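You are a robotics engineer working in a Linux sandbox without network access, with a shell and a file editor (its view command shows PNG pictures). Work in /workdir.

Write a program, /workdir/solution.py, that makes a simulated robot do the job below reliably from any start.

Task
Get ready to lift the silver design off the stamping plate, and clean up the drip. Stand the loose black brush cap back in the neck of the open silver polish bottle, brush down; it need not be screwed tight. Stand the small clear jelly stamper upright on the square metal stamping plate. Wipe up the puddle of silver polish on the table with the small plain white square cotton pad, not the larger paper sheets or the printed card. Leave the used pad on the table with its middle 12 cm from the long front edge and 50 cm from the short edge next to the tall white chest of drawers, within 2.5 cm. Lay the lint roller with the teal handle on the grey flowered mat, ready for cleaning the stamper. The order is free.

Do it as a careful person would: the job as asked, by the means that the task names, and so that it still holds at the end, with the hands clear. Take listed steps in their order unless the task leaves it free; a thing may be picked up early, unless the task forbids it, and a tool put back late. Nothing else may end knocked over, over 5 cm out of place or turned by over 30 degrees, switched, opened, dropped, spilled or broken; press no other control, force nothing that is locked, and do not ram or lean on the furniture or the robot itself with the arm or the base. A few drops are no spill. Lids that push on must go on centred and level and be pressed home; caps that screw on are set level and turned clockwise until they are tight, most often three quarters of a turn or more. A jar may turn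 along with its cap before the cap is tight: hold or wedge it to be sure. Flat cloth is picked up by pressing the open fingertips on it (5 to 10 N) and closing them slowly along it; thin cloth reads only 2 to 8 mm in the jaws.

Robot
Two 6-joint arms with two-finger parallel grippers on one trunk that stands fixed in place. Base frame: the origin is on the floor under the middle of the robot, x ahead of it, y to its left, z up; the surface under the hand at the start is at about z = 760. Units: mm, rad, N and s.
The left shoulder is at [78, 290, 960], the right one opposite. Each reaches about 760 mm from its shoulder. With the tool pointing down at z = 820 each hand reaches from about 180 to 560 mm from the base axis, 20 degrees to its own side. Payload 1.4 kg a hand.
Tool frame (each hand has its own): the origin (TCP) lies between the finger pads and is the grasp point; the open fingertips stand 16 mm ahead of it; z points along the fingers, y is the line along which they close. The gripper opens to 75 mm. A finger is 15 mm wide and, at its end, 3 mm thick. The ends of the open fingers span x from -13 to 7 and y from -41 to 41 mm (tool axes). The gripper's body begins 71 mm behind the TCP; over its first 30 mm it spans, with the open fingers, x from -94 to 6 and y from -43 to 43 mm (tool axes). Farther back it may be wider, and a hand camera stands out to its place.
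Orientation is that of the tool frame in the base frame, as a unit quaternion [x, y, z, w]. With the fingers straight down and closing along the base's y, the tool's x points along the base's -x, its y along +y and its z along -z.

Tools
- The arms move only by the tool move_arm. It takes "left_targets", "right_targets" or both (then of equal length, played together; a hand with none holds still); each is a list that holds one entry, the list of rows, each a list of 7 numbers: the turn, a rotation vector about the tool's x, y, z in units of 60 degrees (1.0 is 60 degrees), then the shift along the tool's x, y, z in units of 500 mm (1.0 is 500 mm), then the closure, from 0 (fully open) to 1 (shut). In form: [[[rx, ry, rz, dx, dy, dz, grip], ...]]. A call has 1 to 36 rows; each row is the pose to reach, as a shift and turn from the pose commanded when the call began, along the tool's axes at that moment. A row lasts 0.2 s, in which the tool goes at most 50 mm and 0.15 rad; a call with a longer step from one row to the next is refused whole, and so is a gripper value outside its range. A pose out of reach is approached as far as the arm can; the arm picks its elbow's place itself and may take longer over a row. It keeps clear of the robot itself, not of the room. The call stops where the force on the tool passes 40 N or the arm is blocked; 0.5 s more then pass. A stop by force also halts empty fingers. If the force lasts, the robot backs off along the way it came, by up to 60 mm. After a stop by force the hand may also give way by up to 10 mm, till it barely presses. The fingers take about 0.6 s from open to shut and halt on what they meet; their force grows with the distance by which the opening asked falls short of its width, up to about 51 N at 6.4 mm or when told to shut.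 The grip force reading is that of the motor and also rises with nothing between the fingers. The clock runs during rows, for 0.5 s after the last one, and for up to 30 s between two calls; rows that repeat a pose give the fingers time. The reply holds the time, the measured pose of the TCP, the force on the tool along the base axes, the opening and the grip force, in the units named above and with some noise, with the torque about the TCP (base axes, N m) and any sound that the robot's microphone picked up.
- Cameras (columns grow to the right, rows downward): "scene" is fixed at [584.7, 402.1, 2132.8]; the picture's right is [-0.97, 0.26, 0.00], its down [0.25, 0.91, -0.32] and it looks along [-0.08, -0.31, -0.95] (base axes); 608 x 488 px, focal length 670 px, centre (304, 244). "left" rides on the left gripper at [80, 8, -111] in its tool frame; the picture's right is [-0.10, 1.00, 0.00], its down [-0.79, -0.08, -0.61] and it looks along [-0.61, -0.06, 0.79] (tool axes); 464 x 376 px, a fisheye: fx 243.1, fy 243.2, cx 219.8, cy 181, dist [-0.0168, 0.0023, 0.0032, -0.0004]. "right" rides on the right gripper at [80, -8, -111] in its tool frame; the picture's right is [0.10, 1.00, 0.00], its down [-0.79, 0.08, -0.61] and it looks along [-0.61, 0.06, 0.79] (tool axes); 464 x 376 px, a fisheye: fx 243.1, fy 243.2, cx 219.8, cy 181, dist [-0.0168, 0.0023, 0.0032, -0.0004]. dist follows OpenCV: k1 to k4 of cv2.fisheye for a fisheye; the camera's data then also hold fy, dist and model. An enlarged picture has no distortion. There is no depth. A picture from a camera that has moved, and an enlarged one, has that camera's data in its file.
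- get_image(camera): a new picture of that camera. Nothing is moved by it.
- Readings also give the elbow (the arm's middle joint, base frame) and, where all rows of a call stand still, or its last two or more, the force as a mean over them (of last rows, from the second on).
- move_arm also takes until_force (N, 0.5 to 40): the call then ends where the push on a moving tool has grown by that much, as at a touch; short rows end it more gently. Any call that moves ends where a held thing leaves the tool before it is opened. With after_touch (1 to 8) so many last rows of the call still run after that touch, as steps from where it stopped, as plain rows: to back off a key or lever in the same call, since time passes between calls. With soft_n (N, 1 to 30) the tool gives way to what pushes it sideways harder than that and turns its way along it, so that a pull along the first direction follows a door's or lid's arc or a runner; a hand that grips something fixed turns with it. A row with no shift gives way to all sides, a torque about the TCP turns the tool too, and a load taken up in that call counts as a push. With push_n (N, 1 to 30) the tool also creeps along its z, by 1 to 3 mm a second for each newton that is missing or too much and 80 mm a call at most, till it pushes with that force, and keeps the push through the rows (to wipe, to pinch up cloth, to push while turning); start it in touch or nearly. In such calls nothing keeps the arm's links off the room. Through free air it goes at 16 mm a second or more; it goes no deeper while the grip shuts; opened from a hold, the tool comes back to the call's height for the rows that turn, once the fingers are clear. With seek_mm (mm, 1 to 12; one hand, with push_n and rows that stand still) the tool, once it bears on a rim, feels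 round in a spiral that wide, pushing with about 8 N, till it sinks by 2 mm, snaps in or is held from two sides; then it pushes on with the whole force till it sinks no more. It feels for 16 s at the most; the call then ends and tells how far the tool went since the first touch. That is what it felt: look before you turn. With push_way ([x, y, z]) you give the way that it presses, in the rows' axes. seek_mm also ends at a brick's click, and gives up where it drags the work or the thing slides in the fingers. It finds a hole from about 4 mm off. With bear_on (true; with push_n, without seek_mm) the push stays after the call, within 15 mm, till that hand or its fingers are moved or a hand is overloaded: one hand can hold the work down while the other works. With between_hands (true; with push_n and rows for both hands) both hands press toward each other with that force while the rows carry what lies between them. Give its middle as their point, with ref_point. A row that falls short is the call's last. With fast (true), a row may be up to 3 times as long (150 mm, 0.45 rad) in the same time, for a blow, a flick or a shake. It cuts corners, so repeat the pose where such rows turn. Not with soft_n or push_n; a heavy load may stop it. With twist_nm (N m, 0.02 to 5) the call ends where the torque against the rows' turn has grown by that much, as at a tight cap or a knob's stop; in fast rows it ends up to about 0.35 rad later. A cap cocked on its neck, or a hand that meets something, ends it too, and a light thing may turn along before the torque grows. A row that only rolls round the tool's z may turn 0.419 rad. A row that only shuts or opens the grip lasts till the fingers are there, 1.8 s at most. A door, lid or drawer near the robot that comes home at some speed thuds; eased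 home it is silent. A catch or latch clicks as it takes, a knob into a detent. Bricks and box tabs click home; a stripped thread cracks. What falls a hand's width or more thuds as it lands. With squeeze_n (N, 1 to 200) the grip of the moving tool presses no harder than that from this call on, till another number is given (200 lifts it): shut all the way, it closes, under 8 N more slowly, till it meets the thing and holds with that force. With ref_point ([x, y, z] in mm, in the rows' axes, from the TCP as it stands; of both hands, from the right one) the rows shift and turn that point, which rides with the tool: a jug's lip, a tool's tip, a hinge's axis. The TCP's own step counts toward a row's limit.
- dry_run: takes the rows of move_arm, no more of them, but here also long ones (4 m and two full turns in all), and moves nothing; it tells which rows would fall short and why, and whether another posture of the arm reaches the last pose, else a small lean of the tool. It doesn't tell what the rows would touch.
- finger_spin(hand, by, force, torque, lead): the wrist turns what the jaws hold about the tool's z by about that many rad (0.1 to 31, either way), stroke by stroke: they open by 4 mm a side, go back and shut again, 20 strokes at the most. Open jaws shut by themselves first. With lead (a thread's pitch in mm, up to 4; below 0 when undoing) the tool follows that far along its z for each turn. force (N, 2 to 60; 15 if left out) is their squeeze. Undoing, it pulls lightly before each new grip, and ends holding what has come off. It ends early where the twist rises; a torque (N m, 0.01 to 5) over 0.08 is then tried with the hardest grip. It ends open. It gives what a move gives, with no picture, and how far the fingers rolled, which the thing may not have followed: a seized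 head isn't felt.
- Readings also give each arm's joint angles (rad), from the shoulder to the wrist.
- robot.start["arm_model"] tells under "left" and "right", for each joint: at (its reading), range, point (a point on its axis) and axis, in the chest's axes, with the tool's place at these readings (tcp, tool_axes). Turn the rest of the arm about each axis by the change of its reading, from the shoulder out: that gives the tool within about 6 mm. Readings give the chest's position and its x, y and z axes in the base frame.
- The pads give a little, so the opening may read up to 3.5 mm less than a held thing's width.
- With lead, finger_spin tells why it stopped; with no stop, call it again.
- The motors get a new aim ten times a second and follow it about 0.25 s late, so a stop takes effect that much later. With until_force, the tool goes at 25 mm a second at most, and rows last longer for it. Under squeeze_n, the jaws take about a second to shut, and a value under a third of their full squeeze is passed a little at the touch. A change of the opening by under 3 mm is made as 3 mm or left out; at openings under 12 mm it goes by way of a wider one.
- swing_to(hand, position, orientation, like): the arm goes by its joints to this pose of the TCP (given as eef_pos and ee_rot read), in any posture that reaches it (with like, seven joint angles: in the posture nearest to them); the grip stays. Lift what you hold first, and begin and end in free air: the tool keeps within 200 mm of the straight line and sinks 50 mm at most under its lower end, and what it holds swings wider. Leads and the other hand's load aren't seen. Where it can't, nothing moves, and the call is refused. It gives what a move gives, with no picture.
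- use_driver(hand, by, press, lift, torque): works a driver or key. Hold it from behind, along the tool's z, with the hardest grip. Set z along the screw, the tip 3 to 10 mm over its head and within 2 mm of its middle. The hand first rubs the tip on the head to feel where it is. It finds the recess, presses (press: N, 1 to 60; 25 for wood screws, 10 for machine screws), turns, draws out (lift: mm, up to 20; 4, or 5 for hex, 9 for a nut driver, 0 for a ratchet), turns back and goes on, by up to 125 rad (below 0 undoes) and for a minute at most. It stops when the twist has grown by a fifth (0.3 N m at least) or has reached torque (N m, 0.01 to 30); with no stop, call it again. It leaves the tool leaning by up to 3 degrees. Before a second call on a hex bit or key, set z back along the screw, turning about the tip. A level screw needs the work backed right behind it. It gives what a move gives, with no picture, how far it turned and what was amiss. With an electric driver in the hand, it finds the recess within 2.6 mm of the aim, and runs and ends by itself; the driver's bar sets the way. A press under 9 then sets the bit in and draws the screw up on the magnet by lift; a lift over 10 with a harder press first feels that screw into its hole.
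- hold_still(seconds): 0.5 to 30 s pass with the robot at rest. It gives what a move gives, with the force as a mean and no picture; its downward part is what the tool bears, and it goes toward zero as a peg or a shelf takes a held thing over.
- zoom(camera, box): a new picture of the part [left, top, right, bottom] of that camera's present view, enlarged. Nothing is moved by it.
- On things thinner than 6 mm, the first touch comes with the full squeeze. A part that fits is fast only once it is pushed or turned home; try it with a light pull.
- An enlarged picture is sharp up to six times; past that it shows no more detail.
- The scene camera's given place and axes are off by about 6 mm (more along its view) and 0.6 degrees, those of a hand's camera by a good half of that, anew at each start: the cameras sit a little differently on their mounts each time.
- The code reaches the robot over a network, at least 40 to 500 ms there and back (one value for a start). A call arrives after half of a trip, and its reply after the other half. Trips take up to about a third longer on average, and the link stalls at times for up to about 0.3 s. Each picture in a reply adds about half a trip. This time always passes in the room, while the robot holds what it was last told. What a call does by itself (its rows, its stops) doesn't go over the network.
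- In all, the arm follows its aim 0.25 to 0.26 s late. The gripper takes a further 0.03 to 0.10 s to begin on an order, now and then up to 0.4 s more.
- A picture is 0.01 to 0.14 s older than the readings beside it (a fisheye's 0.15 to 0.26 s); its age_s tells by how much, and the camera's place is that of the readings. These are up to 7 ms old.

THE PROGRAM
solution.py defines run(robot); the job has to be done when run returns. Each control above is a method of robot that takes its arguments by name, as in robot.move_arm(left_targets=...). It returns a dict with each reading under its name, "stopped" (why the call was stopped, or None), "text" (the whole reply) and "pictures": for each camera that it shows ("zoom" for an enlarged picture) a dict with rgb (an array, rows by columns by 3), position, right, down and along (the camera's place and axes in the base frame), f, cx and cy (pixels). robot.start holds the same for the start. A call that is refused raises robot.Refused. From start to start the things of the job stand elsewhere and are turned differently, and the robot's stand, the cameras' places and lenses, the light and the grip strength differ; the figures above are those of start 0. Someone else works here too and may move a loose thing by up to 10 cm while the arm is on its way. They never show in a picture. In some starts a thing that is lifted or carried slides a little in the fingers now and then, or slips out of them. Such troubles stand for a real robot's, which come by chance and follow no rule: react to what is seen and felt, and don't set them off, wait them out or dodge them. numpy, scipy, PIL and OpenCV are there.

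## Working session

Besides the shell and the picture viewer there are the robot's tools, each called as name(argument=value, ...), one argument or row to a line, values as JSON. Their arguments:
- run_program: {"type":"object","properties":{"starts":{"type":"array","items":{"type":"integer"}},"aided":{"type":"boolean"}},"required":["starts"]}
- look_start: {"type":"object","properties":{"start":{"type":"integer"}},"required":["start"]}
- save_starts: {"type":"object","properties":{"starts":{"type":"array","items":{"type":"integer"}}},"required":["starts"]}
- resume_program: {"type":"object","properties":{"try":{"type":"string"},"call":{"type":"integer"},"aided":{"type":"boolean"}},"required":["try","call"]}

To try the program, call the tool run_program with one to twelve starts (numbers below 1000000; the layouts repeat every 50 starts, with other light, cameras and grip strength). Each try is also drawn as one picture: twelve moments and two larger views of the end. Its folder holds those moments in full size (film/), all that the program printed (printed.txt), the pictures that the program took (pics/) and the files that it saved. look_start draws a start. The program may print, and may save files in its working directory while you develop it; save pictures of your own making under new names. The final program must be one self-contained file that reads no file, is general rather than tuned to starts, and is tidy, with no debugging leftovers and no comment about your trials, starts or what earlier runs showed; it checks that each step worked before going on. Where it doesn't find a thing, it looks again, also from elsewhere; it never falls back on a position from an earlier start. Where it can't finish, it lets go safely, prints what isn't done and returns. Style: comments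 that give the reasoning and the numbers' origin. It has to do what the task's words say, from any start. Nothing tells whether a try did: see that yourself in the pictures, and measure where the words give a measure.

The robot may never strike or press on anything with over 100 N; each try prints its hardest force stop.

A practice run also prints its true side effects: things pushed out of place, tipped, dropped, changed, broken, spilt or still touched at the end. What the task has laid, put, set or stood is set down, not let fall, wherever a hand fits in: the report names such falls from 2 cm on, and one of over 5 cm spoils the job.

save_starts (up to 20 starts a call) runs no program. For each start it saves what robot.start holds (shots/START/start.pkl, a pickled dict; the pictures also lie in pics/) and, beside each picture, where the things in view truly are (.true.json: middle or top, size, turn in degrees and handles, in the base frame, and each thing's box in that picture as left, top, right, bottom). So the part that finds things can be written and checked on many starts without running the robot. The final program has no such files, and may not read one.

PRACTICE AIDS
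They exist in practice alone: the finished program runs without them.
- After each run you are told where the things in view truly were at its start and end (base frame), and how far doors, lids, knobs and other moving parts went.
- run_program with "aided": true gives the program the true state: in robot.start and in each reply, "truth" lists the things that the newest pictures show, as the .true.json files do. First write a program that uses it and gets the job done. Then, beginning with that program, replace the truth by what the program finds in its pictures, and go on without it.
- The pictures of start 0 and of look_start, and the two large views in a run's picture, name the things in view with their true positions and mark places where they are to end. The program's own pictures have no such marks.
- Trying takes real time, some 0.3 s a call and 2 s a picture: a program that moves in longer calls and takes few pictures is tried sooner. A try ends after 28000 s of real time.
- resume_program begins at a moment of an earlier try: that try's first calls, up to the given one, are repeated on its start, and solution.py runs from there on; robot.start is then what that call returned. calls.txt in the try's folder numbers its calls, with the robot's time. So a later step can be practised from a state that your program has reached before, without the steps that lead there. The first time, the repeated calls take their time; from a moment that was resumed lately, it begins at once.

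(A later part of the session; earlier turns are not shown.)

```bash
cd /workdir && cat src/f_survey.py && cat src/g_errand.py
```

```text
# ---------------------------------------------------------------- the table as a whole

class Survey:
    """What the scene camera shows while the arms are parked; left tells where hands have left things."""

    def __init__(self, mat, left):
        self.mat = mat
        mat.refresh()
        self.half = np.abs(mat.outline() - mat.centre).max(0)[:2]
        self.near = Plan(mat.views, mat.centre, self.half, 0.4, 25)
        middle, half = at_height(mat.centre + [-130, 40, 0], TABLE_Z), (320, 500)
        self.wide = Plan(mat.scene.cover(corners(middle, half), 0.9), middle, half, 1.0)
        self.places, self.left = {}, left
        for shape in (BOTTLE, CAPPED, PLATE, CAP, STAMPER):
            self.seek(shape, self.near)
        for shape in (ROLLER, PAD):
            self.seek(shape, self.wide)
        known = [x[:2] for x in (self[BOTTLE], self[CAPPED], self[STAMPER]) if x is not None]
        self.stands = [x for x, score in NAIL_STAND.find(self.near) if score > NAIL_STAND.least
                       and all(np.linalg.norm(x - other) > 20 for other in known)]
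        self.clutter = self._clutter()

    def __getitem__(self, shape):
        return self.places.get(shape)

    def seek(self, shape, plan):
        """Notes the place at which a plan shows a thing, if it does.

        Where a hand has just seen it, a fainter outline will do: the soaked pad is as dull as the table.
        """
        found = [(x, score, shape.least) for x, score in shape.find(plan, 12)]
        if shape in self.left:
            found.insert(0, (*shape.fit(plan.view, self.left[shape], 4, plan), 0.7 * shape.least))
        for x, score, least in found:
            if score > least and self._credible(shape, x, score, plan):
                self.places[shape] = x
                return

    def _credible(self, shape, x, score, plan):
        if shape is CAPPED:  # the other bottles have caps, too
            return self[BOTTLE] is None and CAPPED in self.left and np.linalg.norm(x - self.left[CAPPED]) < 110
        if shape is STAMPER:  # other things' rings are like its own
            return all(rival.fit(plan.view, x, 6, plan)[1] < max(0.5, 1.3 * score) for rival in (NAIL_STAND, BOTTLE, CAPPED))
        if shape is CAP:
            return self[CAPPED] is None
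        if shape is PLATE:  # a corner of the mat has two of its sides
            return self.on_mat(lifted(x, MAT_Z), 36)
        return shape is not PAD or not self.on_mat(lifted(x, MAT_Z), 0)  # the sheets lie on the mat

    def on_mat(self, points, margin):
        return (np.abs(self.mat.local(points)) < MAT_HALF - margin).all(-1)

    def around(self):
        """A sharp plan that also takes in the table round the mat."""
        return Plan(self.mat.scene.cover(self.mat.outline(125), 0.4), self.mat.centre, self.half + 125, 0.4)

    def obstacles(self, without=None):
        things = [(shape, x) for shape, x in self.places.items() if shape is not without]
        things += [(NAIL_STAND, x) for x in self.stands]
        return [part for shape, x in things for part in shape.blocks(x)] + self.clutter + [STAND]

    def _clutter(self):
        """Whatever has sharp edges beside and behind the mat, taken as tall as it might be for its width."""
        plan = self.wide
        shade = np.log(plan.view.rgb + 12.0)
        sharp = np.linalg.norm(plan.blurred(shade, 0.9) - plan.blurred(shade, 2.5), axis=2) > 0.04
        sharp &= ndimage.minimum_filter(plan.seen, 15) & ~self.on_mat(plan.points, -9)
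        sharp &= self.mat.local(plan.points)[..., 0] > -MAT_HALF[0] - 10
        for shape, x in self.places.items():
            for distance, _ in shape.blocks(x):
                sharp &= distance(plan.points) > 20
        found = []
        for gap, width, height in ((3, 4, 15), (8, 22, 72), (3, 58, 180)):  # pens, polish bottles, jars
            mask = ndimage.binary_fill_holes(cv2.morphologyEx(np.uint8(broad(sharp, 1)), cv2.MORPH_CLOSE, disc(gap)))
            mask &= ~self.on_mat(plan.points, -9)
            found.append((plan.distance_to(broad(mask, width / 2)), TABLE_Z + height))
        return found

    def bare_mat(self):
        """A function that tells how far points lie inside the part of the mat on which nothing is."""
        plan = self.near
        shade, mat = np.log(grey(plan.view.rgb) + 12), self.on_mat(plan.points, 0) & plan.seen
        pale = np.maximum(plan.relief, shade - np.percentile(shade[mat], 30) - 0.25)
        taken = broad(plan.blurred(pale, 1.0) > 0.3, 14 / plan.step) | ~mat  # sheets and cards
        things = self.obstacles(ROLLER)
        if self[PLATE] is not None:
            things.append(block(self[PLATE], 0, MAT_Z, (30, 30)))
        for distance, _ in things:
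            taken |= distance(plan.points) < 1
        inside = plan.distance_to(taken)
        return lambda points: inside(points) * self.on_mat(points, 0)

    def puddles(self):
        """The patches of polish on the bare table, as their points, the largest first.

        Silver is hardly darker than the table, but bluer by about 8 per cent, also in a shadow.
        """
        plan = self.wide
        shade = np.log(plan.view.rgb + 12.0)
        tint = plan.blurred(shade[..., 2] - shade[..., 0], 1.5)
        tint -= cv2.resize(ndimage.median_filter(tint[::5, ::5], 19), tuple(plan.view.size))
        before_mat = -MAT_HALF[0] - self.mat.local(plan.points)[..., 0]
        bare = ndimage.minimum_filter(plan.seen, 15) & (before_mat > 10) & (before_mat < 215)  # within the table
        things = self.obstacles()[:-1] + ([] if self[PAD] is None else [block(self[PAD], 0, TABLE_Z, (27, 27))])
        for distance, _ in things:
            bare &= distance(plan.points) > 5
        bluish = np.uint8(broad((tint > 0.03) & bare, 2))
        labels, _ = ndimage.label(cv2.morphologyEx(bluish, cv2.MORPH_CLOSE, disc(8)))  # a shadow can split it
        found = []
        for label, box in enumerate(ndimage.find_objects(labels), 1):
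            around = tuple(slice(max(side.start - 8, 0), side.stop + 8) for side in box)
            patch = labels[around] == label
            plain = np.abs(plan.relief[around][cv2.dilate(np.uint8(patch), disc(7)) > 0]) < 0.4
            if patch.sum() > 40 and max(patch.shape) < 120 and plain.mean() > 0.95 and tint[around][patch].max() < 0.2:
                found.append(plan.points[around][patch])
        return sorted(found, key=len, reverse=True)


def table_edge(views, start, out, half):
    """A point of the table's edge and its outward direction, or None.

    It is sought along rays from start outward, up to half to either side. The wooden floor beyond
    the edge is far redder than the table; a shadow's edge makes no such step.
    """
    side, offsets, reach = np.cross(UP, out), np.arange(-half, half + 1, 2.0), np.arange(320.0)
    rgb = mosaic(views, start + offsets[:, None, None] * side + reach[:, None] * out)
    shade = np.log(rgb + 12)
    step = ndimage.gaussian_filter(shade[..., 0] - shade[..., 2], (0.7, 3), order=(0, 1))
    step *= ndimage.minimum_filter1d(rgb.max(2), 17, axis=1) > 0
    first = (step > 0.015).argmax(1)
    k, rise = peak(np.where(np.abs(reach - first[:, None] - 5) <= 8, step, 0))
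    offsets, k = offsets[rise > 0.02], k[rise > 0.02]
    if len(k) < 10:
        return None
    fit = least_squares(lambda v: v[0] + v[1] * offsets - k, [np.median(k), 0], loss="cauchy", f_scale=2, x_scale=[1, 0.01])
    good = np.abs(fit.fun) < 3
    if good.sum() < max(10, 0.6 * len(k)) or abs(fit.x[1]) > 0.2:
        return None
    middle = offsets[good].mean()
    return start + middle * side + (fit.x[0] + fit.x[1] * middle) * out, unit(out - fit.x[1] * side)


# ---------------------------------------------------------------- moving a thing

def frame(x):
    """The origin (on the floor) and axes of a thing at a place."""
    return lifted(x, 0.0), turn(2, x[..., 2] if x.shape[-1] > 2 else 0 * x[..., 0])


def compose(outer, inner):
    return outer[0] + (outer[1] @ inner[0][..., None])[..., 0], outer[1] @ inner[1]


def pick_out(arrays, index):
    return tuple(a[index] for a in arrays)


def sight(arm, shape, x, reach):
    """A thing's place as the hand camera shows it, within reach mm of x."""
    points = np.concatenate(shape.lines(x, arm.camera().C))
    view = arm.enlarged(points, 10 + 2 * reach) if shape.radius < 20 else arm.picture()
    x, score = max((shape.fit(view, x, r) for r in {min(reach, 3), reach}), key=lambda fit: fit[1])
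    if score < shape.least_close:
        raise Trouble(f"{shape.name} is not where it was")
    return x


class Errand:
    """Takes a thing from its place to a goal, with the arm and the grip that suit both ends.

    A grip is a pose of the tool in the thing's own frame, a goal is a place for that frame; grips()
    and goals() give many of each, with their costs. BALLS is the thing's shape in its frame.
    """

    PLUMB = 10.0  # the last part of the way down, which has to be vertical
    PARTING = 50.0  # the opening for letting go; the hand sways by some millimetres as it rises
    DOUBT = (0.05, 0.05, 0.08, 0.1)  # against a slide across, between and along the line of sight, and a turn

    def __init__(self, arms, survey):
        self.survey, self.x = survey, survey[self.SHAPE]
        self.obstacles = survey.obstacles(without=self.SHAPE)
        self.targets, self.holding = self.goals(), False
        options = []
        for arm in arms:
            *grips, cost = self.grips(arm)
            picks = compose(frame(self.x), grips)
            cost = cost + stretch(arm, *picks)
            ok = np.isfinite(cost)
            cost[ok] += crowding(arm, *pick_out(picks, ok), self.OPENING, self.obstacles)
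            best = np.argsort(cost)[:min(np.isfinite(cost).sum(), 120)]
            options.append((*self.pair(arm, pick_out(grips, best), cost[best], frame(self.x)), arm))
        self.cost, self.grip, self.goal, self.arm = min(options, key=lambda option: option[0])
        if not np.isfinite(self.cost):
            raise Trouble(f"neither arm can take {self.SHAPE.name} to its place")

    def pair(self, arm, grips, cost, start):
        """The cheapest grip and goal, after their cost. Less turning of the joints is better."""
        *goals, extra = self.targets
        if not len(cost) or not len(extra):
            return np.inf, None, None
        i, j = combinations(np.arange(len(cost)), np.arange(len(extra)))
        places = compose(pick_out(goals, j), pick_out(grips, i))
        way = arm.solve(*places)[0] - arm.solve(*compose(start, grips))[0][i]
        cost = cost[i] + extra[j] + stretch(arm, *places, self.PLUMB) + 0.06 * (way ** 2).sum(-1)
        total, k = cheapest(cost, lambda k: crowding(arm, *pick_out(places, k), self.PARTING, self.obstacles, self.PLUMB))
        return total, pick_out(grips, i[k]), pick_out(goals, j[k])

    def run(self):
        self.base = frame(self.x)  # the frame over which the hand is
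        self.take()
        self.carry()
        self.deliver()

    def over(self, height):
        p, R = compose(self.base, self.grip)
        return raised(self.arm, p, height), R

    def take(self):
        arm = self.arm
        arm.swing([arm.aside(300, 400, 0.5), arm.solve(*self.over(130))[0], arm.solve(*self.over(70))[0]],
                  opening=self.OPENING)
        arm.locate()
        for height, reach in ((35, 12), (16, 3)):
            self.x = sight(arm, self.SHAPE, self.x, reach)
            self.base = frame(self.x)
            arm.approach(*self.over(height))
        arm.settle(self.over(7)[0], (2, 4))
        arm.settle(self.over(0)[0], (3, 1.2))
        self.grasp()

    def grasp(self):
        arm = self.arm
        self.holding = True
        arm.jaws(0, squeeze_n=self.SQUEEZE)
        self.check_hold()
        arm.locate()
        (p, R), (aimed, axes) = arm.pose(), compose(self.base, self.grip)
        self.regrip((p - aimed) @ axes * [1, 0, 1], rotvec(axes.T @ R)[1])  # closing centres it in y

    def regrip(self, shift, angle):
        """Notes that the tool has shifted on the thing, and turned about the line between its pads."""
        p, R = self.grip
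        self.grip = p + R @ shift, R @ turn(1, angle)

    def check_hold(self):
        if not self.WIDTH[0] < self.arm.width() < self.WIDTH[1]:
            raise Trouble(f"{self.SHAPE.name} is not in the fingers as it should be")

    def outline(self, eye):
        return self.SHAPE.lines(0 * self.x, eye)

    def misleading(self, turns):
        """For turns in the fingers, whether the outline would fit the picture for a wrong reason."""
        return False

    def look_at_grip(self, *others):
        """Follows a slide or turn between the pads. Returns the picture, which also shows others."""
        self.check_hold()
        arm, (p, R), eye = self.arm, self.grip, self.arm.mount[0]
        lines = [(line - p) @ R for line in self.outline(p + R @ eye)]
        here, axes = arm.pose()
        points = np.concatenate([here + np.concatenate(lines) @ axes.T, *others])
        view = arm.enlarged(points, 22) if np.ptp(arm.camera().pixels(points), axis=0).max() < 200 else arm.picture()
        along = unit(-eye * [1, 0, 1])
        ways = np.array([np.cross([0, 1, 0], along), [0, 1, 0], along])

        def score(v):  # faint outlines have look-alikes, so a change has to fit clearly better
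            moved = [line @ turn(1, -v[:, 3]) + (v[:, :3] @ ways)[:, None] for line in lines]
            change = (v / [2.0, 0.7, 2.0, 0.06]) ** 2
            return edges.score(moved) - (change / (1 + change)) @ self.DOUBT - self.misleading(v[:, 3])

        slip = np.zeros(4)
        for blur, reach, step, halvings in ((0.6, [10, 0, 9, 0.6], [0.7, 1, 3, 0.03], 0),
                                            (0.2, [0.8, 0.8, 3, 0.03], [0.2, 0.2, 1, 0.01], 2)):
            edges = Edges(view.placed(*arm.mount), max(1.2, blur * view.f[0] / 140))  # blur is in mm
            slip, quality = search(score, slip, reach, step, halvings)
        if quality > 0.8 * self.SHAPE.least_close:  # the fingers hide a part
            self.regrip(-turn(1, -slip[3]) @ (slip[:3] @ ways), -slip[3])
        return view

    def travel(self, base):
        """Carries the thing to over another frame, as low as is clear, so that a slip does no harm."""
        arm, (p, R) = self.arm, self.grip
        load = np.column_stack([(self.BALLS[:, :3] - p) @ R, self.BALLS[:, 3]])
        balls = np.vstack([hand_shape(arm, self.WIDTH[1]), load])
        ends = [compose(b, self.grip) for b in (self.base, base)]
        for height in (18, 25, 33, 42, 52, 65, 80, 100, 130):
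            q = [arm.solve(raised(arm, p, height), R)[0] for p, R in ends]
            if clearance(balls, *arm.true_pose(np.linspace(*q, 40)), self.obstacles + [TABLE]).min() > 11:
                break
        arm.rise(max(self.over(height)[0][2] - arm.pose()[0][2], 10))
        self.check_hold()
        self.base = base
        arm.swing(q[1:], step=25)
        arm.locate()

    def carry(self):
        for _ in range(3):
            self.travel((self.goal[0] + (self.PLUMB - 10) * UP, self.goal[1]))
            before = self.grip
            self.look_at_grip()
            if np.linalg.norm(rotvec(before[1].T @ self.grip[1])) < 0.12:
                return
            cost, _, goal = self.pair(self.arm, [a[None] for a in self.grip], np.zeros(1), self.base)
            if not np.isfinite(cost):
                break
            self.goal = goal
        raise Trouble(f"{self.SHAPE.name} has turned in the fingers")

    def deliver(self):
        self.set_down()

    def set_down(self):
        """Lowers the thing till it is aimed 2 mm into what it stands on; the soft arm takes that up."""
        self.arm.approach(*self.over(12))
        self.look_at_grip()
        self.arm.settle(self.over(6)[0], (3, 4))
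        self.arm.settle(self.over(-2)[0], (6, 3), 2)
        self.let_go()

    def let_go(self):
        self.arm.jaws(self.PARTING)
        self.holding = False

    def release(self):
        """Puts back what is still in the fingers."""
        if self.holding:
            self.PARTING = self.OPENING
            with contextlib.suppress(Trouble):
                self.travel(frame(self.x))
                self.set_down()
        if self.holding:
            self.let_go()


def rod(places, radii, z):
    return np.array([(s, 0, z, r) for s, r in np.broadcast(places, radii)], float)


class StamperErrand(Errand):
    SHAPE, OPENING, SQUEEZE, WIDTH = STAMPER, 50.0, 20, (25, 37)
    BALLS = np.array([(0, 0, z, 18) for z in (775, 789, 803)], float)

    def grips(self, arm):
        """By its widest part, which is above its middle, so that it hangs upright."""
        azimuth, lean = combinations(np.radians(np.arange(0, 360, 7.5)), np.radians(np.arange(-50, 61, 5.0)))
        return np.tile(801 * UP, (len(lean), 1)), leaning(azimuth, lean), lean ** 2

    def goals(self):
        yaw = np.radians(np.arange(0, 360, 7.5))
        return np.tile(at_height(self.survey[PLATE], PLATE.z - MAT_Z), (len(yaw), 1)), turn(2, yaw), 0 * yaw

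    def deliver(self):
        plate = sight(self.arm, PLATE, self.survey[PLATE], 3)
        self.base = at_height(plate, self.base[0][2]), self.base[1]
        self.set_down()


class RollerErrand(Errand):
    SHAPE, OPENING, SQUEEZE, WIDTH, PARTING = ROLLER, 44.0, 40, (10, 26), 44.0
    BALLS = np.vstack([rod(np.arange(-96, 0, 12), 11, ROLLER.z), rod(np.arange(10, 97, 12), 23, ROLLER.z)])

    def grips(self, arm):
        """By the handle, near to the roll, which is the heavy end, but clear of it."""
        way, place, pitch = combinations([1.0, -1.0], np.arange(-28.0, -71, -14), np.radians(np.arange(55, 136, 5.0)))
        R = turn(2, np.arccos(way)) @ grasp_axes(heading(0.0), -UP, pitch, 0 * pitch)
        p = place[:, None] * heading(0.0) + ROLLER.z * UP
        hand, (roll, handle) = hand_shape(arm, self.WIDTH[0]), ROLLER.blocks(np.zeros(3))
        gap = np.minimum(clearance(hand, p, R, [roll]), clearance(hand[hand[:, 2] < -50], p, R, [handle]))
        return p, R, np.where(gap > 6, (place / 70) ** 2 + (pitch - 1.6) ** 2, np.inf)

    def goals(self):
        """Places with the roll on the bare mat, the roomier the better.

        The handle is held off the ground by the roll, so at need it may jut over a sheet or the edge.
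        """
        mat = self.survey.mat
        x, y, yaw = combinations(*(np.arange(-h, h, 8.0) for h in MAT_HALF), np.radians(np.arange(0, 360, 7.5)))
        origin = at_height(mat.centre, MAT_Z - TABLE_Z) + np.stack([x, y, 0 * x], -1) @ turn(2, mat.yaw).T
        points = origin[:, None] + self.BALLS[:, :1] * heading(yaw)[:, None]
        room = self.survey.bare_mat()(points) - self.BALLS[:, 3]
        ok = (room[:, self.BALLS[:, 0] > 0].min(1) > 7) & self.survey.on_mat(points, -15).all(1)
        ok[ok] = clearance(self.BALLS, origin[ok], turn(2, yaw[ok]), self.obstacles) > 8
        return origin[ok], turn(2, yaw[ok]), 4 * np.exp(-np.maximum(room[ok].min(1), -3) / 10)


class CapErrand(Errand):
    SHAPE, OPENING, SQUEEZE, WIDTH, PARTING, PLUMB = CAP, 28.0, 20, (12, 19), 40.0, 46.0
    BALLS = np.vstack([rod([-10, 0, 10], 9, CAP.z), rod(np.arange(18, 44, 5), 3, CAP.z)])
    TOP = np.array([-CAP.radius, 0, CAP.z])

    def grips(self, arm):
        """Slantwise from behind its top, so that the same grip can also hold it upright.

        The fingertips' corner comes 24 mm from the cap's mouth and 3.5 mm over the mat.
        """
        pitch, roll = combinations(np.radians(np.arange(40, 61, 2.0)), np.radians(np.arange(-20, 21, 2.5)))
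        R = grasp_axes(heading(0.0), -UP, pitch, roll)
        inward = np.cos(pitch)[:, None] * R[..., 0] + np.sin(pitch)[:, None] * R[..., 2]
        drop = (5.5 - 11 * np.abs(np.sin(roll))) / np.cos(roll)
        p = self.TOP + [CAP_LENGTH - 24, 0, 0] + drop[:, None] * inward - R @ FINGER[3]
        return p, R, (roll / 0.35) ** 2 + ((pitch - 0.95) / 0.25) ** 2

    def goals(self):
        yaw = np.radians(np.arange(0, 360, 3.0))
        Q = turn(2, yaw) @ turn(1, np.pi / 2)
        return at_height(self.survey[BOTTLE], SEATED_Z) - Q @ self.TOP, Q, 0 * yaw

    def outline(self, eye):
        """Held, the cap hides its stem from the camera, and its sides merge with the fingers."""
        axis = heading(0.0)
        return [arc(self.TOP + 0.8 * axis, axis, 8.0, eye, count=25),
                arc(self.TOP + CAP_LENGTH * axis, axis, CAP_RADIUS, eye, -1.2, 1.2, 25)]

    def misleading(self, turns):
        """With its top turned toward the camera, the arc of its mouth would fall on the top's ring."""
        return np.arccos(self.grip[1][0, 2]) - turns < 0.68

    def point(self, s):
        """In tool axes, the point of the cap's axis that is s from its top."""
        return (self.TOP + [s, 0, 0] - self.grip[0]) @ self.grip[1]

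    def where(self, s):
        """That point, from the middle of the bottle's rim."""
        p, R = self.arm.pose()
        return p + R @ self.point(s) - at_height(self.bottle, NECK_Z)

    def steer(self, s, height, beyond=0.0):
        """Moves that point to a height over the rim, and so far away from the camera; returns the miss."""
        return self.arm.nudge(at_height(self.bottle + beyond * self.away, NECK_Z + height), self.point(s))

    def sight_bottle(self):
        """The neck shows between the fingers while the cap hangs upright a little beyond it.

        Cap and neck are seen in one picture, so that the camera's own errors drop out.
        """
        arm = self.arm
        self.away = unit(self.bottle - arm.camera().C[:2])
        R = arm.pose()[1]
        R = spin(np.cross(R @ (self.point(1) - self.point(0)), -UP)) @ R
        arm.approach(at_height(self.bottle + 9 * self.away, NECK_Z + 22) - R @ self.point(BRUSH_END), R)
        for reach in (3, 6, 9):
            for _ in range(3):
                if np.linalg.norm(self.steer(BRUSH_END, 20, 9)[:2]) < 1.5:
                    break
            view = self.look_at_grip(np.concatenate(NECK.lines(self.bottle, arm.camera().C)))
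            place, score = NECK.fit(view, self.bottle, reach)
            if score > NECK.least_close:
                self.bottle = place
                return
        raise Trouble("the open bottle is not where it was")

    def hover(self, s, beyond=0.0):
        """Brings the brush's end, or the cap's mouth, to just over the rim. Either has 1.3 mm of play.

        The arm's steps scatter by about as much, so it takes several; it ends after a good one.
        They go down bit by bit, since the shoulder would lag by a centimetre if it had to reverse.
        """
        def centred(within):
            miss = self.where(s) - at_height(beyond * self.away, 0)
            return miss[2] < 8 and np.linalg.norm(miss[:2]) < within

        for k, height in enumerate((17, 13, 10, 8, 7, 6, 5.5, 5, 4.5, 4, 3.5, 3, 3, 3, 3, 3)):
            within = 0.35 + 0.035 * k
            self.steer(s, min(height, self.where(s)[2]), beyond)
            if k == 1 or centred(within):
                self.look_at_grip()
            if centred(within + 0.1):
                return

    def feed_brush(self):
        """Where it comes to rest on the rim, it is tried nearer and farther; the camera tells that worst."""
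        for beyond in (0, 1.2, -1.2):
            self.hover(BRUSH_END, beyond)
            for _ in range(2):
                if self.steer(BRUSH_END, -6.5, beyond)[2] < 3.5:
                    break
            self.look_at_grip()
            if self.where(BRUSH_END)[2] < -3:
                return
            self.arm.rise(10)
        raise Trouble("the brush does not find the bottle's neck")

    def top_height(self):
        """How high the top of the let-go cap is; the size of its ring in the picture tells."""
        start = at_height(self.bottle, SEATED_Z + 2)
        view = self.arm.enlarged(arc(start, UP, 16, self.arm.camera().C))
        along = unit(start - view.C)
        side = unit(np.cross(along, UP))
        ways, v = np.array([side, np.cross(along, side), along]), np.zeros(3)
        for blur, reach, step, halvings in ((0.5, [10, 10, 8], [0.6, 0.6, 4], 0), (0.15, [0.6, 0.6, 6], [0.15, 0.15, 1], 1)):
            edges = Edges(view, max(1.2, blur * view.f[0] / 130))  # blur is in mm
            v, score = search(lambda v: edges.score([arc(start + v @ ways, UP, 8.0, view.C)]), v, reach, step, halvings)
        if score < 0.35:
            raise Trouble("the brush cap is not to be seen on the bottle")
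        return (start + v @ ways)[2] + 0.8

    def take_from_rim(self):
        self.steer(CAP_LENGTH, 0)
        self.base = at_height(self.bottle, NECK_Z + CAP_LENGTH) - self.goal[1] @ self.TOP, self.goal[1]
        self.grasp()
        self.arm.glide(self.arm.pose()[0] + 48 * UP)
        self.arm.locate()
        self.look_at_grip()

    def deliver(self):
        """Lets the cap go just over the rim, brush inside; it sinks the last centimetre by itself.

        Pushed down, it would catch on the rim and drag the bottle. On the rim it stands 6 mm higher.
        """
        self.bottle = self.survey[BOTTLE]
        for again in range(4):
            if again:
                self.take_from_rim()
            self.sight_bottle()
            self.feed_brush()
            self.hover(CAP_LENGTH)
            self.let_go()
            if self.top_height() < SEATED_Z + 3:
                return
        raise Trouble("the brush cap stays on the bottle's rim")
```

```bash
cd /workdir && cat devrun.py && cat src/e_things.py && cat exp16.py
```

```text
"""development wrapper: the sources plus logging"""
import sys,time,traceback; sys.path.insert(0,'/workdir')
import dev,numpy as np
M=dev.load();np.set_printoptions(precision=1,suppress=True,linewidth=200)
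LOG=open('log.txt','w');ST={}
def log(*a): print(f"[{ST['r'].n if 'r' in ST else 0}]",*a,file=LOG,flush=True)
def wrap(owner,name,after=None,before=None):
    f=getattr(owner,name)
    def g(*a,**k):
        if before: before(*a,**k)
        r=f(*a,**k)
        if after: after(r,*a,**k)
        return r
    setattr(owner,name,g)
def fit_after(r,shape,view,x,reach,edges=None):
    if edges is None and view.C[2]<1500:
        log('   fit',shape.name,'moved',r[0][:2]-x[:2],np.degrees(r[0][2:]-x[2:]),f'score {r[1]:.2f} reach {reach} camz {view.C[2]:.0f}');dev.keep('fit',view,name=shape.name,x0=x,x=r[0],score=r[1],n=ST['r'].n,reach=reach)
wrap(M.Shape,'fit',fit_after)
def seek_before(S,shape,plan): pass
def survey_after(r,S,mat,left):
    c=mat.centre;log('SURVEY',' | '.join(f"{k.name[4:]} {np.r_[v[:2]-c[:2],np.degrees(v[2:])]}" for k,v in S.places.items()),'stands',len(S.stands),'puddles',[len(p) for p in S.puddles()],'scores',ST.pop('sc',''))
    for v in mat.views: dev.keep('mat',v,centre=c,yaw=mat.yaw,n=ST['r'].n)
    dev.keep('wideplan',S.wide.view,n=ST['r'].n)
wrap(M.Survey,'__init__',survey_after)
def find_after(r,shape,plan,count=8):
    if r: ST['sc']=ST.get('sc','')+f" {shape.name.split()[-1] if shape is not M.CAPPED else 'capped'} "+'/'.join(f'{s:.2f}' for x,s in [r[0]]+[q for q in r if np.linalg.norm(q[0][:2]-r[0][0][:2])>20][:1])
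wrap(M.Shape,'find',find_after);wrap(M.Roller,'find',find_after)
def errand_after(r,e,arms,survey):
    R=M.compose(e.goal,e.grip)[1];log('ERRAND',e.SHAPE.name,e.arm.side,f'cost {e.cost:.1f} lean at place {np.degrees(np.arccos(-R[2,2])):.0f}','grip',e.grip[0],'goal',e.goal[0]-survey.mat.centre,f'{np.degrees(np.arctan2(e.goal[1][1,0],e.goal[1][0,0])):.0f}')
wrap(M.Errand,'__init__',errand_after)
wrap(M.PadSlide,'__init__',lambda r,e,*a:log('PADSLIDE',e.arm.side,f'cost {e.cost:.1f}',np.array(e.stops)))
def settle_before(a,*x): ST['n0']=ST['r'].n
wrap(M.Arm,'settle',lambda r,a,p,*x:log(f'  settle x{(ST["r"].n-ST["n0"])//3} z {p[2]:.0f}',a.pose()[0]-p),settle_before)
wrap(M.Arm,'approach',lambda r,a,p,R:log(f'  approach z {p[2]:.0f}',a.pose()[0]-p,f'{np.degrees(np.linalg.norm(M.rotvec(a.pose()[1]@R.T))):.1f}deg'))
wrap(M.Arm,'locate',lambda r,a:r is None and log('   no locate at',a.pose()[0]))
wrap(M.Arm,'find_fingers',lambda r,a:r or log('no fingers'))
wrap(M.Arm,'jaws',lambda r,a,o,**k:log('  jaws',o,r))
wrap(M.Errand,'travel',lambda r,e,b:log('  travelled, height',round(e.arm.pose()[0][2]-M.compose(e.base,e.grip)[0][2]),'w',e.arm.width()))
def truth_of(e):
    T=[t for t in ST['r'].last.get('truth') or [] if 'centre' in t];c=e.survey.mat.centre;o=''
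    for t in T:
        if t['name']=='flowered work mat': ST['off']=np.r_[c[:2]-t['centre'][:2],0]
    return {t['name']:t for t in sorted(T,key=lambda t:t['centre'][1])}
def grip_before(e,*o): ST['g']=e.grip
def grip_after(view,e,*o):
    p,R=ST['g'];q,Q=e.grip;a=M.rotvec(R.T@Q)[1];log('   grip slip',Q.T@(p-q),f'{np.degrees(a):.1f} q {ST.get("q",0):.2f} w {e.arm.width()}')
    dev.keep('grip',view,name=e.SHAPE.name,taken=ST['g'],grip=e.grip,mount=e.arm.mount,n=ST['r'].n,x=e.x,bottle=getattr(e,'bottle',None),truth=truth_of(e),pose=e.arm.pose())
wrap(M.Errand,'look_at_grip',grip_after,grip_before)
wrap(M,'search',lambda r,*a:ST.update(q=r[1]))
def cap_truth(e):
    T=truth_of(e)
    if 'polish brush cap' in T and 'silver stamping polish' in T:
        L=[t for t in ST['r'].last['truth'] if t['name']=='polish brush cap' and 'centre' in t];b=T['silver stamping polish'];c=min(L,key=lambda t:np.linalg.norm(np.subtract(t['centre'],b['centre'])))
        return f"true {np.array(c['centre'])-[*b['centre'][:2],0]} tilt {c['tilt']} bottle {b['centre']}"
    return ''
def steer_after(r,e,s,h,*b):
    d=e.where(32)-e.where(31);log(f'  steer s {s:.0f} h {h:.0f} miss',r,f'tilt {np.degrees(np.arccos(-d[2])):.1f} | mid',e.where(30.5)+[0,0,808.5],cap_truth(e))
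wrap(M.CapErrand,'steer',steer_after)
wrap(M.CapErrand,'hover',lambda r,e,s,*b:log(f' HOVER {s:.0f} after {(ST["r"].n-ST["n0"])//3} at',e.where(s),cap_truth(e)),settle_before)
wrap(M.CapErrand,'top_height',lambda r,e:log(f' TOP {r:.1f} q {ST["q"]:.2f}',cap_truth(e)))
wrap(M.PadSlide,'press',lambda r,e:log('  pressed',e.arm.pose()[0]-e.over(0)[0]))
wrap(M.PadSlide,'slide',lambda r,e,stop,w:log('  slid, pad off',e.x[:2]-stop,'hand off pad',e.arm.pose()[0]-e.over(0)[0],'F',e.arm.reply[e.arm.side+'_contact_force']))
wrap(M.PadSlide,'clings',lambda r,e,p:log('  clings',r,'lift',e.arm.camera().C-p.C))
def edge_after(r,views,start,out,half):
    log('  edge',start,out,r);views[0].C[2]<1500 and dev.keep('edge',views[0])
wrap(M,'table_edge',edge_after)
def goal_after(r,j):
    d=j.mat.local(M.at_height(r,761))-[-298,-250];log('PAD GOAL error',d);ST['goal']=d
wrap(M.Job,'find_pad_goal',goal_after)
M.Job.TRIES=2
M.print=lambda *a:(log(*a),print(*a))
def run(robot):
    robot=ST['r']=dev.Rec(robot);t=time.time()
    try: M.run(robot)
    except Exception: log(traceback.format_exc());print(traceback.format_exc()[-900:])
    print('calls',robot.n,'time',robot.last.get('time'),f'real {time.time()-t:.0f}s','goal err',ST.get('goal'))


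# ---------------------------------------------------------------- the things' shapes

def lifted(x, z):
    return np.stack([x[..., 0], x[..., 1], z + 0 * x[..., 0]], -1)


class Shape:
    """A kind of thing, known by its outline. Its place is x, y and, unless it is round, a heading.

    The least scores lie between those of the real thing and of the best look-alike on this table.
    """

    headings = ()

    def __init__(self, name, least, least_close):
        self.name, self.least, self.least_close = name, least, least_close

    def blocks(self, x):
        return []

    def fit(self, view, x, reach, edges=None):
        """The place within reach mm of x that fits a view best, and its score."""
        size = np.linalg.norm(lifted(x, MAT_Z) - view.C) / view.f[0]  # mm a pixel
        scale = np.array([1, 1, 1 / self.radius])[:len(x)]
        coarse = max(0.8, reach / 8)
        for blur, step, halvings in ((max(coarse / size, 1.2), coarse, 0), (1.3, coarse / 2, 2)):
            seen = edges or Edges(view, blur)
            x, score = search(lambda x: seen.score(self.lines(x, view.C)), x,
                              np.minimum(reach, [99, 99, 6 * step][:len(x)]) * scale, step * scale, halvings)
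            reach = 2 * step
        return x, score

    def find(self, plan, count=8):
        """The likeliest places in a plan, with their scores, the best first."""
        best, which = np.full_like(plan.relief, -9), np.zeros(plan.relief.shape, np.uint8)
        for index, scan in enumerate(self.scans(plan)):
            which[scan > best] = index
            best = np.maximum(best, scan)
        cue = self.cue(plan)
        scores, found = best + cue, []
        for _ in range(count):
            row, column = k = np.unravel_index(scores.argmax(), scores.shape)
            cv2.circle(scores, (int(column), int(row)), int(6 / plan.step), -9.0, -1)
            start = np.append(plan.points[k][:2], self.headings[which[k]:][:1])
            x, score = self.fit(plan.view, start, 0.8, plan)
            found.append((x, self.judge(plan, x, score + cue[k])))
        return sorted(found, key=lambda f: -f[1])

    def scans(self, plan):
        return (plan.scan(self.lines(np.array([0, 0, angle]), 1e4 * UP)) for angle in self.headings)

    def cue(self, plan):
        """A map of what speaks against a place apart from its outline; 0 where nothing does."""
        return np.zeros_like(plan.relief)

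    def judge(self, plan, x, score):
        return score


class Upright(Shape):
    """A round thing that stands; its rings are (radius, z)."""

    def __init__(self, name, least, least_close, rings, tiers):
        super().__init__(name, least, least_close)
        self.rings, self.tiers = rings, tiers
        self.radius = max(radius for radius, _ in rings)

    def blocks(self, x):
        return [block(x, radius, top) for radius, top in self.tiers]

    def lines(self, x, eye):
        return [arc(lifted(x, z), UP, radius, eye) for radius, z in self.rings]

    def scans(self, plan):
        return [np.mean([plan.scan([ring]) for ring in self.lines(np.zeros(2), np.array([1.0, 0, 1e4]))], 0)]


class Stamper(Upright):
    WAIST = np.interp(np.linspace(0, 5, 21), range(6), [14.7, 14.2, 13.8, 14.2, 15.1, 15.9])[:, None]

    def lines(self, x, eye):
        """A hand camera looks at it slantwise, and so also sees its waist."""
        waist = flanks(lifted(x, 766.0), lifted(x, 796.0), self.WAIST, eye, len(self.WAIST))
        return super().lines(x, eye) + waist * bool(eye[2] < 1500)

    def cue(self, plan):
        """Its rings are faint, but its head is milky: nothing in it is as dark as the bare mat."""
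        darkest = cv2.erode(plan.blurred(plan.relief, 1.0), disc(10 / plan.step))
        return plan.overhead(np.clip(darkest, 0, 0.2), 812.0) - 0.2


class Neck(Upright):
    def lines(self, x, eye):
        """Of the bottle's body, only the near side shows between the fingers."""
        return super().lines(x, eye) + [arc(lifted(x, z), UP, radius, eye, -0.5, 0.5, 9) for radius, z in BODY]


class Square(Shape):
    headings = np.radians(np.arange(0, 90, 3.0))

    def __init__(self, name, least, least_close, side, z):
        super().__init__(name, least, least_close)
        self.radius, self.z = side / 2, z

    def lines(self, x, eye):
        out = [heading(x[..., 2] + k * np.pi / 2)[..., None, :] * self.radius for k in range(5)]
        middle = lifted(x, self.z)[..., None, :]
        return [middle + out[k] + np.linspace(-0.9, 0.9, 21)[:, None] * out[k + 1] for k in range(4)]


class Plate(Square):
    def cue(self, plan):
        """A sheet's corner has two of its sides, but is plain; the plate is etched all over."""
        detail = np.abs(plan.blurred(plan.relief, 0.4) - plan.blurred(plan.relief, 1.0))
        busy = np.minimum(plan.blurred(np.minimum(detail, 0.04), 3) / 0.02, 1)
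        return 0.8 * (plan.blurred(busy, 12) - 1)


CAP_RADIUS, CAP_LENGTH, BRUSH_END = 8.15, 32.0, 61.0  # the last counts from the cap's top


def cap_lines(top, axis, eye):
    """The outline of the cap and its stem; axis points from its top to the brush."""
    mouth = top + CAP_LENGTH * axis
    return [*flanks(top, mouth, CAP_RADIUS, eye, 17), arc(top + 0.8 * axis, axis, 8.0, eye, 1.2, 5.08, 11),
            arc(mouth, axis, CAP_RADIUS, eye, -1.3, 1.3, 11), *flanks(mouth + 3 * axis, mouth + 16 * axis, 2.0, eye, 6)]


class LyingCap(Shape):
    """Its place is that of the middle of its body, which is black and has no pattern."""

    headings = np.radians(np.arange(0, 360, 6.0))
    radius, z = CAP_LENGTH / 2, MAT_Z + 9

    def lines(self, x, eye):
        axis = heading(x[..., 2])
        return cap_lines(lifted(x, self.z) - self.radius * axis, axis, eye)

    def blocks(self, x):
        return [block(x, 0, self.z + CAP_RADIUS, (self.radius, CAP_RADIUS))]

    def cue(self, plan):
        dark = plan.blurred(plan.relief < -0.35, 4)
        return plan.overhead(np.minimum(dark, 0.6), self.z) - 0.6

    def judge(self, plan, x, score):
        along = plan.along(grid(lifted(x, self.z + 3), (13, 6), 1.0, x[2]).transpose(1, 0, 2))
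        return score + along.mean() + 2 * np.minimum(along, 0).mean()  # its shading runs lengthwise


class Roller(Shape):
    """Its heading points from the handle to the roll; its place is where the two meet."""

    radius, z = 106.5, TABLE_Z + 23
    ROLL_RADIUS, ROLL_END = 23.0, 103.0
    HANDLE = ((-104, 7.0), (-88, 11.0), (-60, 10.4), (-14, 7.6))  # place along it, radius

    def lines(self, x, eye):
        middle, axis = lifted(x, self.z), heading(x[..., 2])
        side = unit(np.cross(axis, eye - middle))[..., None, :]
        places = np.linspace(-104, -14, 25)[:, None]
        spine = middle[..., None, :] + places * axis[..., None, :]
        radii = np.interp(places, *zip(*self.HANDLE))
        ends = [middle + s * axis for s in (2.0, self.ROLL_END)]
        return [spine + radii * side, spine - radii * side, arc(middle - 106 * axis, axis, 5.5, eye, 1.6, 4.7, 5),
                *flanks(*ends, self.ROLL_RADIUS, eye, 13),
                *(arc(end, axis, self.ROLL_RADIUS, eye, -1.3, 1.3, 15) for end in ends)]

    def blocks(self, x):
        return [block(x, 0, self.z + 23, (56, self.ROLL_RADIUS), 50), block(x, 0, self.z + 11, (53, 11), -53)]

    def find(self, plan, count=8):
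        """Tries each long teal patch as the handle, either way round."""
        hue, saturation, _ = cv2.split(cv2.cvtColor(cv2.GaussianBlur(plan.view.rgb, (0, 0), 1), cv2.COLOR_RGB2HSV))
        teal = plan.overhead(np.uint8((np.abs(hue - 94.0) < 14) & (saturation > 75)), self.z)
        labels, count = ndimage.label(broad(teal, 3 / plan.step))
        found = []
        for label in range(1, count + 1):
            xy = plan.points[labels == label][:, :2]
            _, spread, (along, _) = np.linalg.svd(xy - xy.mean(0), full_matrices=False)
            length, width = np.sqrt(12 / len(xy)) * spread
            if 70 < length < 135 and 12 < width < 32:
                for axis in (along, -along):
                    start = xy.mean(0) + axis * ((xy - xy.mean(0)) @ axis).min() + self.radius * axis
                    found.append(self.fit(plan.view, np.append(start, np.arctan2(axis[1], axis[0])), 8))
        return sorted(found, key=lambda f: -f[1])


NECK_Z, SEATED_Z = 808.5, 834.2  # the bottle's rim, and the top of the cap in its place
BODY = [(12.75, 787), (13.75, 762.25)]
NECK = Neck("the bottle's neck", None, 0.3, [(4.125, NECK_Z), (5.625, NECK_Z)], [])
BOTTLE = Upright("the open bottle", 0.42, 0.3, NECK.rings + BODY, [(14, 795), (7, NECK_Z)])
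CAPPED = Upright("the capped bottle", 0.42, 0.3, [(8.0, SEATED_Z - 0.8)] + BODY, [(14, 795), (8.2, SEATED_Z)])
STAMPER = Stamper("the stamper", 0.27, 0.26, [(14.9, 761.5), (16.7, 799.5), (16.6, 804.25), (13.1, 816)], [(17, 819)])
NAIL_STAND = Upright("a nail stand", 0.42, 0.3, [(15.85, 762), (11.25, 762)], [(17, 796)])
PLATE = Plate("the plate", 0.3, 0.18, 59.4, MAT_Z + 1)
PAD = Square("the cotton pad", 0.6, 0.12, 55, TABLE_Z + 2)
CAP = LyingCap("the brush cap", 0.55, 0.25)
ROLLER = Roller("the lint roller", 0.55, 0.25)
from exp5 import *
PAD.least_close=0.05
def run(robot):
    try: run_(robot)
    except Exception as e:
        import traceback;log(traceback.format_exc());print(repr(e)[:150])
def run_(robot):
    s=int(os.getcwd().split('start')[-1]);v=VARIANT[s];print(v)
    j,a=begin(robot);S=j.survey;P=S.puddles()[0].mean(0)[:2]
    def measure(t):
        mid=at_height(P+[-20,-70],760);pl=Plan(j.mat.scene.cover(corners(mid,(100,220)),.4),mid,(100,220),.5);dev.keep('m'+t,pl.view)
        S.places[PAD]=PAD.find(pl,3)[0][0]
    def go(to,step=5,tol=10):
        for k in range(5):
            way=at_height(to-a.pose()[0][:2],0)
            if np.linalg.norm(way)<tol: break
            a.glide(a.pose()[0]+way,step,push_n=e.PUSH);a.locate()
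        e.x=np.r_[a.pose()[0][:2],e.x[2]];log('at',a.pose()[0][:2]-P,'to',to-P,k)
    def path(stops,step=5):
        p=a.pose()[0];a.glide([p+at_height(d,0) for d in stops],step,push_n=e.PUSH);a.locate();log('path end',a.pose()[0][:2]-P)
    def new():
        e=PadSlide([a],S,[(*(P+[0,40]),5)]);a.swing([a.aside(300,400,.5),a.solve(*e.over(130))[0]],opening=e.OPENING);e.press();return e
    def done(t): go(P-[0,75],5,15);e.release();a.withdraw();measure(t)
    def snap(t): dev.keep('w'+t,a.picture(),x=e.x);log('lead',a.aim[0]-a.reading()[0],a.reply['right_contact_force'])
    def off(t): e.release();a.withdraw();measure(t)
    measure('0');e=new()
    if v.startswith('regather'):
        go(P-[0,72],5,7);go(P+[0,38],5,15)
        if v=='regather2': go(P+[0,15],5,8);go(P+[0,40],5,8);go(P+[0,15],5,8);go(P+[0,40],5,8)
        done('1');e=new();go(P+[0,50],1.5,6);go(P+[0,10],1,10);done('2')
    if v.startswith('fill'):
        go(P+[-68,-70]);go(P+[-68,62]);go(P+[0,62],5,5);go(P+[0,-5],1,5);snap('0');go(P-[0,220],float(v[4:]),30);snap('1');off('1')
VARIANT={9:'regather',1:'regather',7:'regather2',11:'regather2',6:'fill5',13:'fill10',19:'fill20',8:'fill7'}
```

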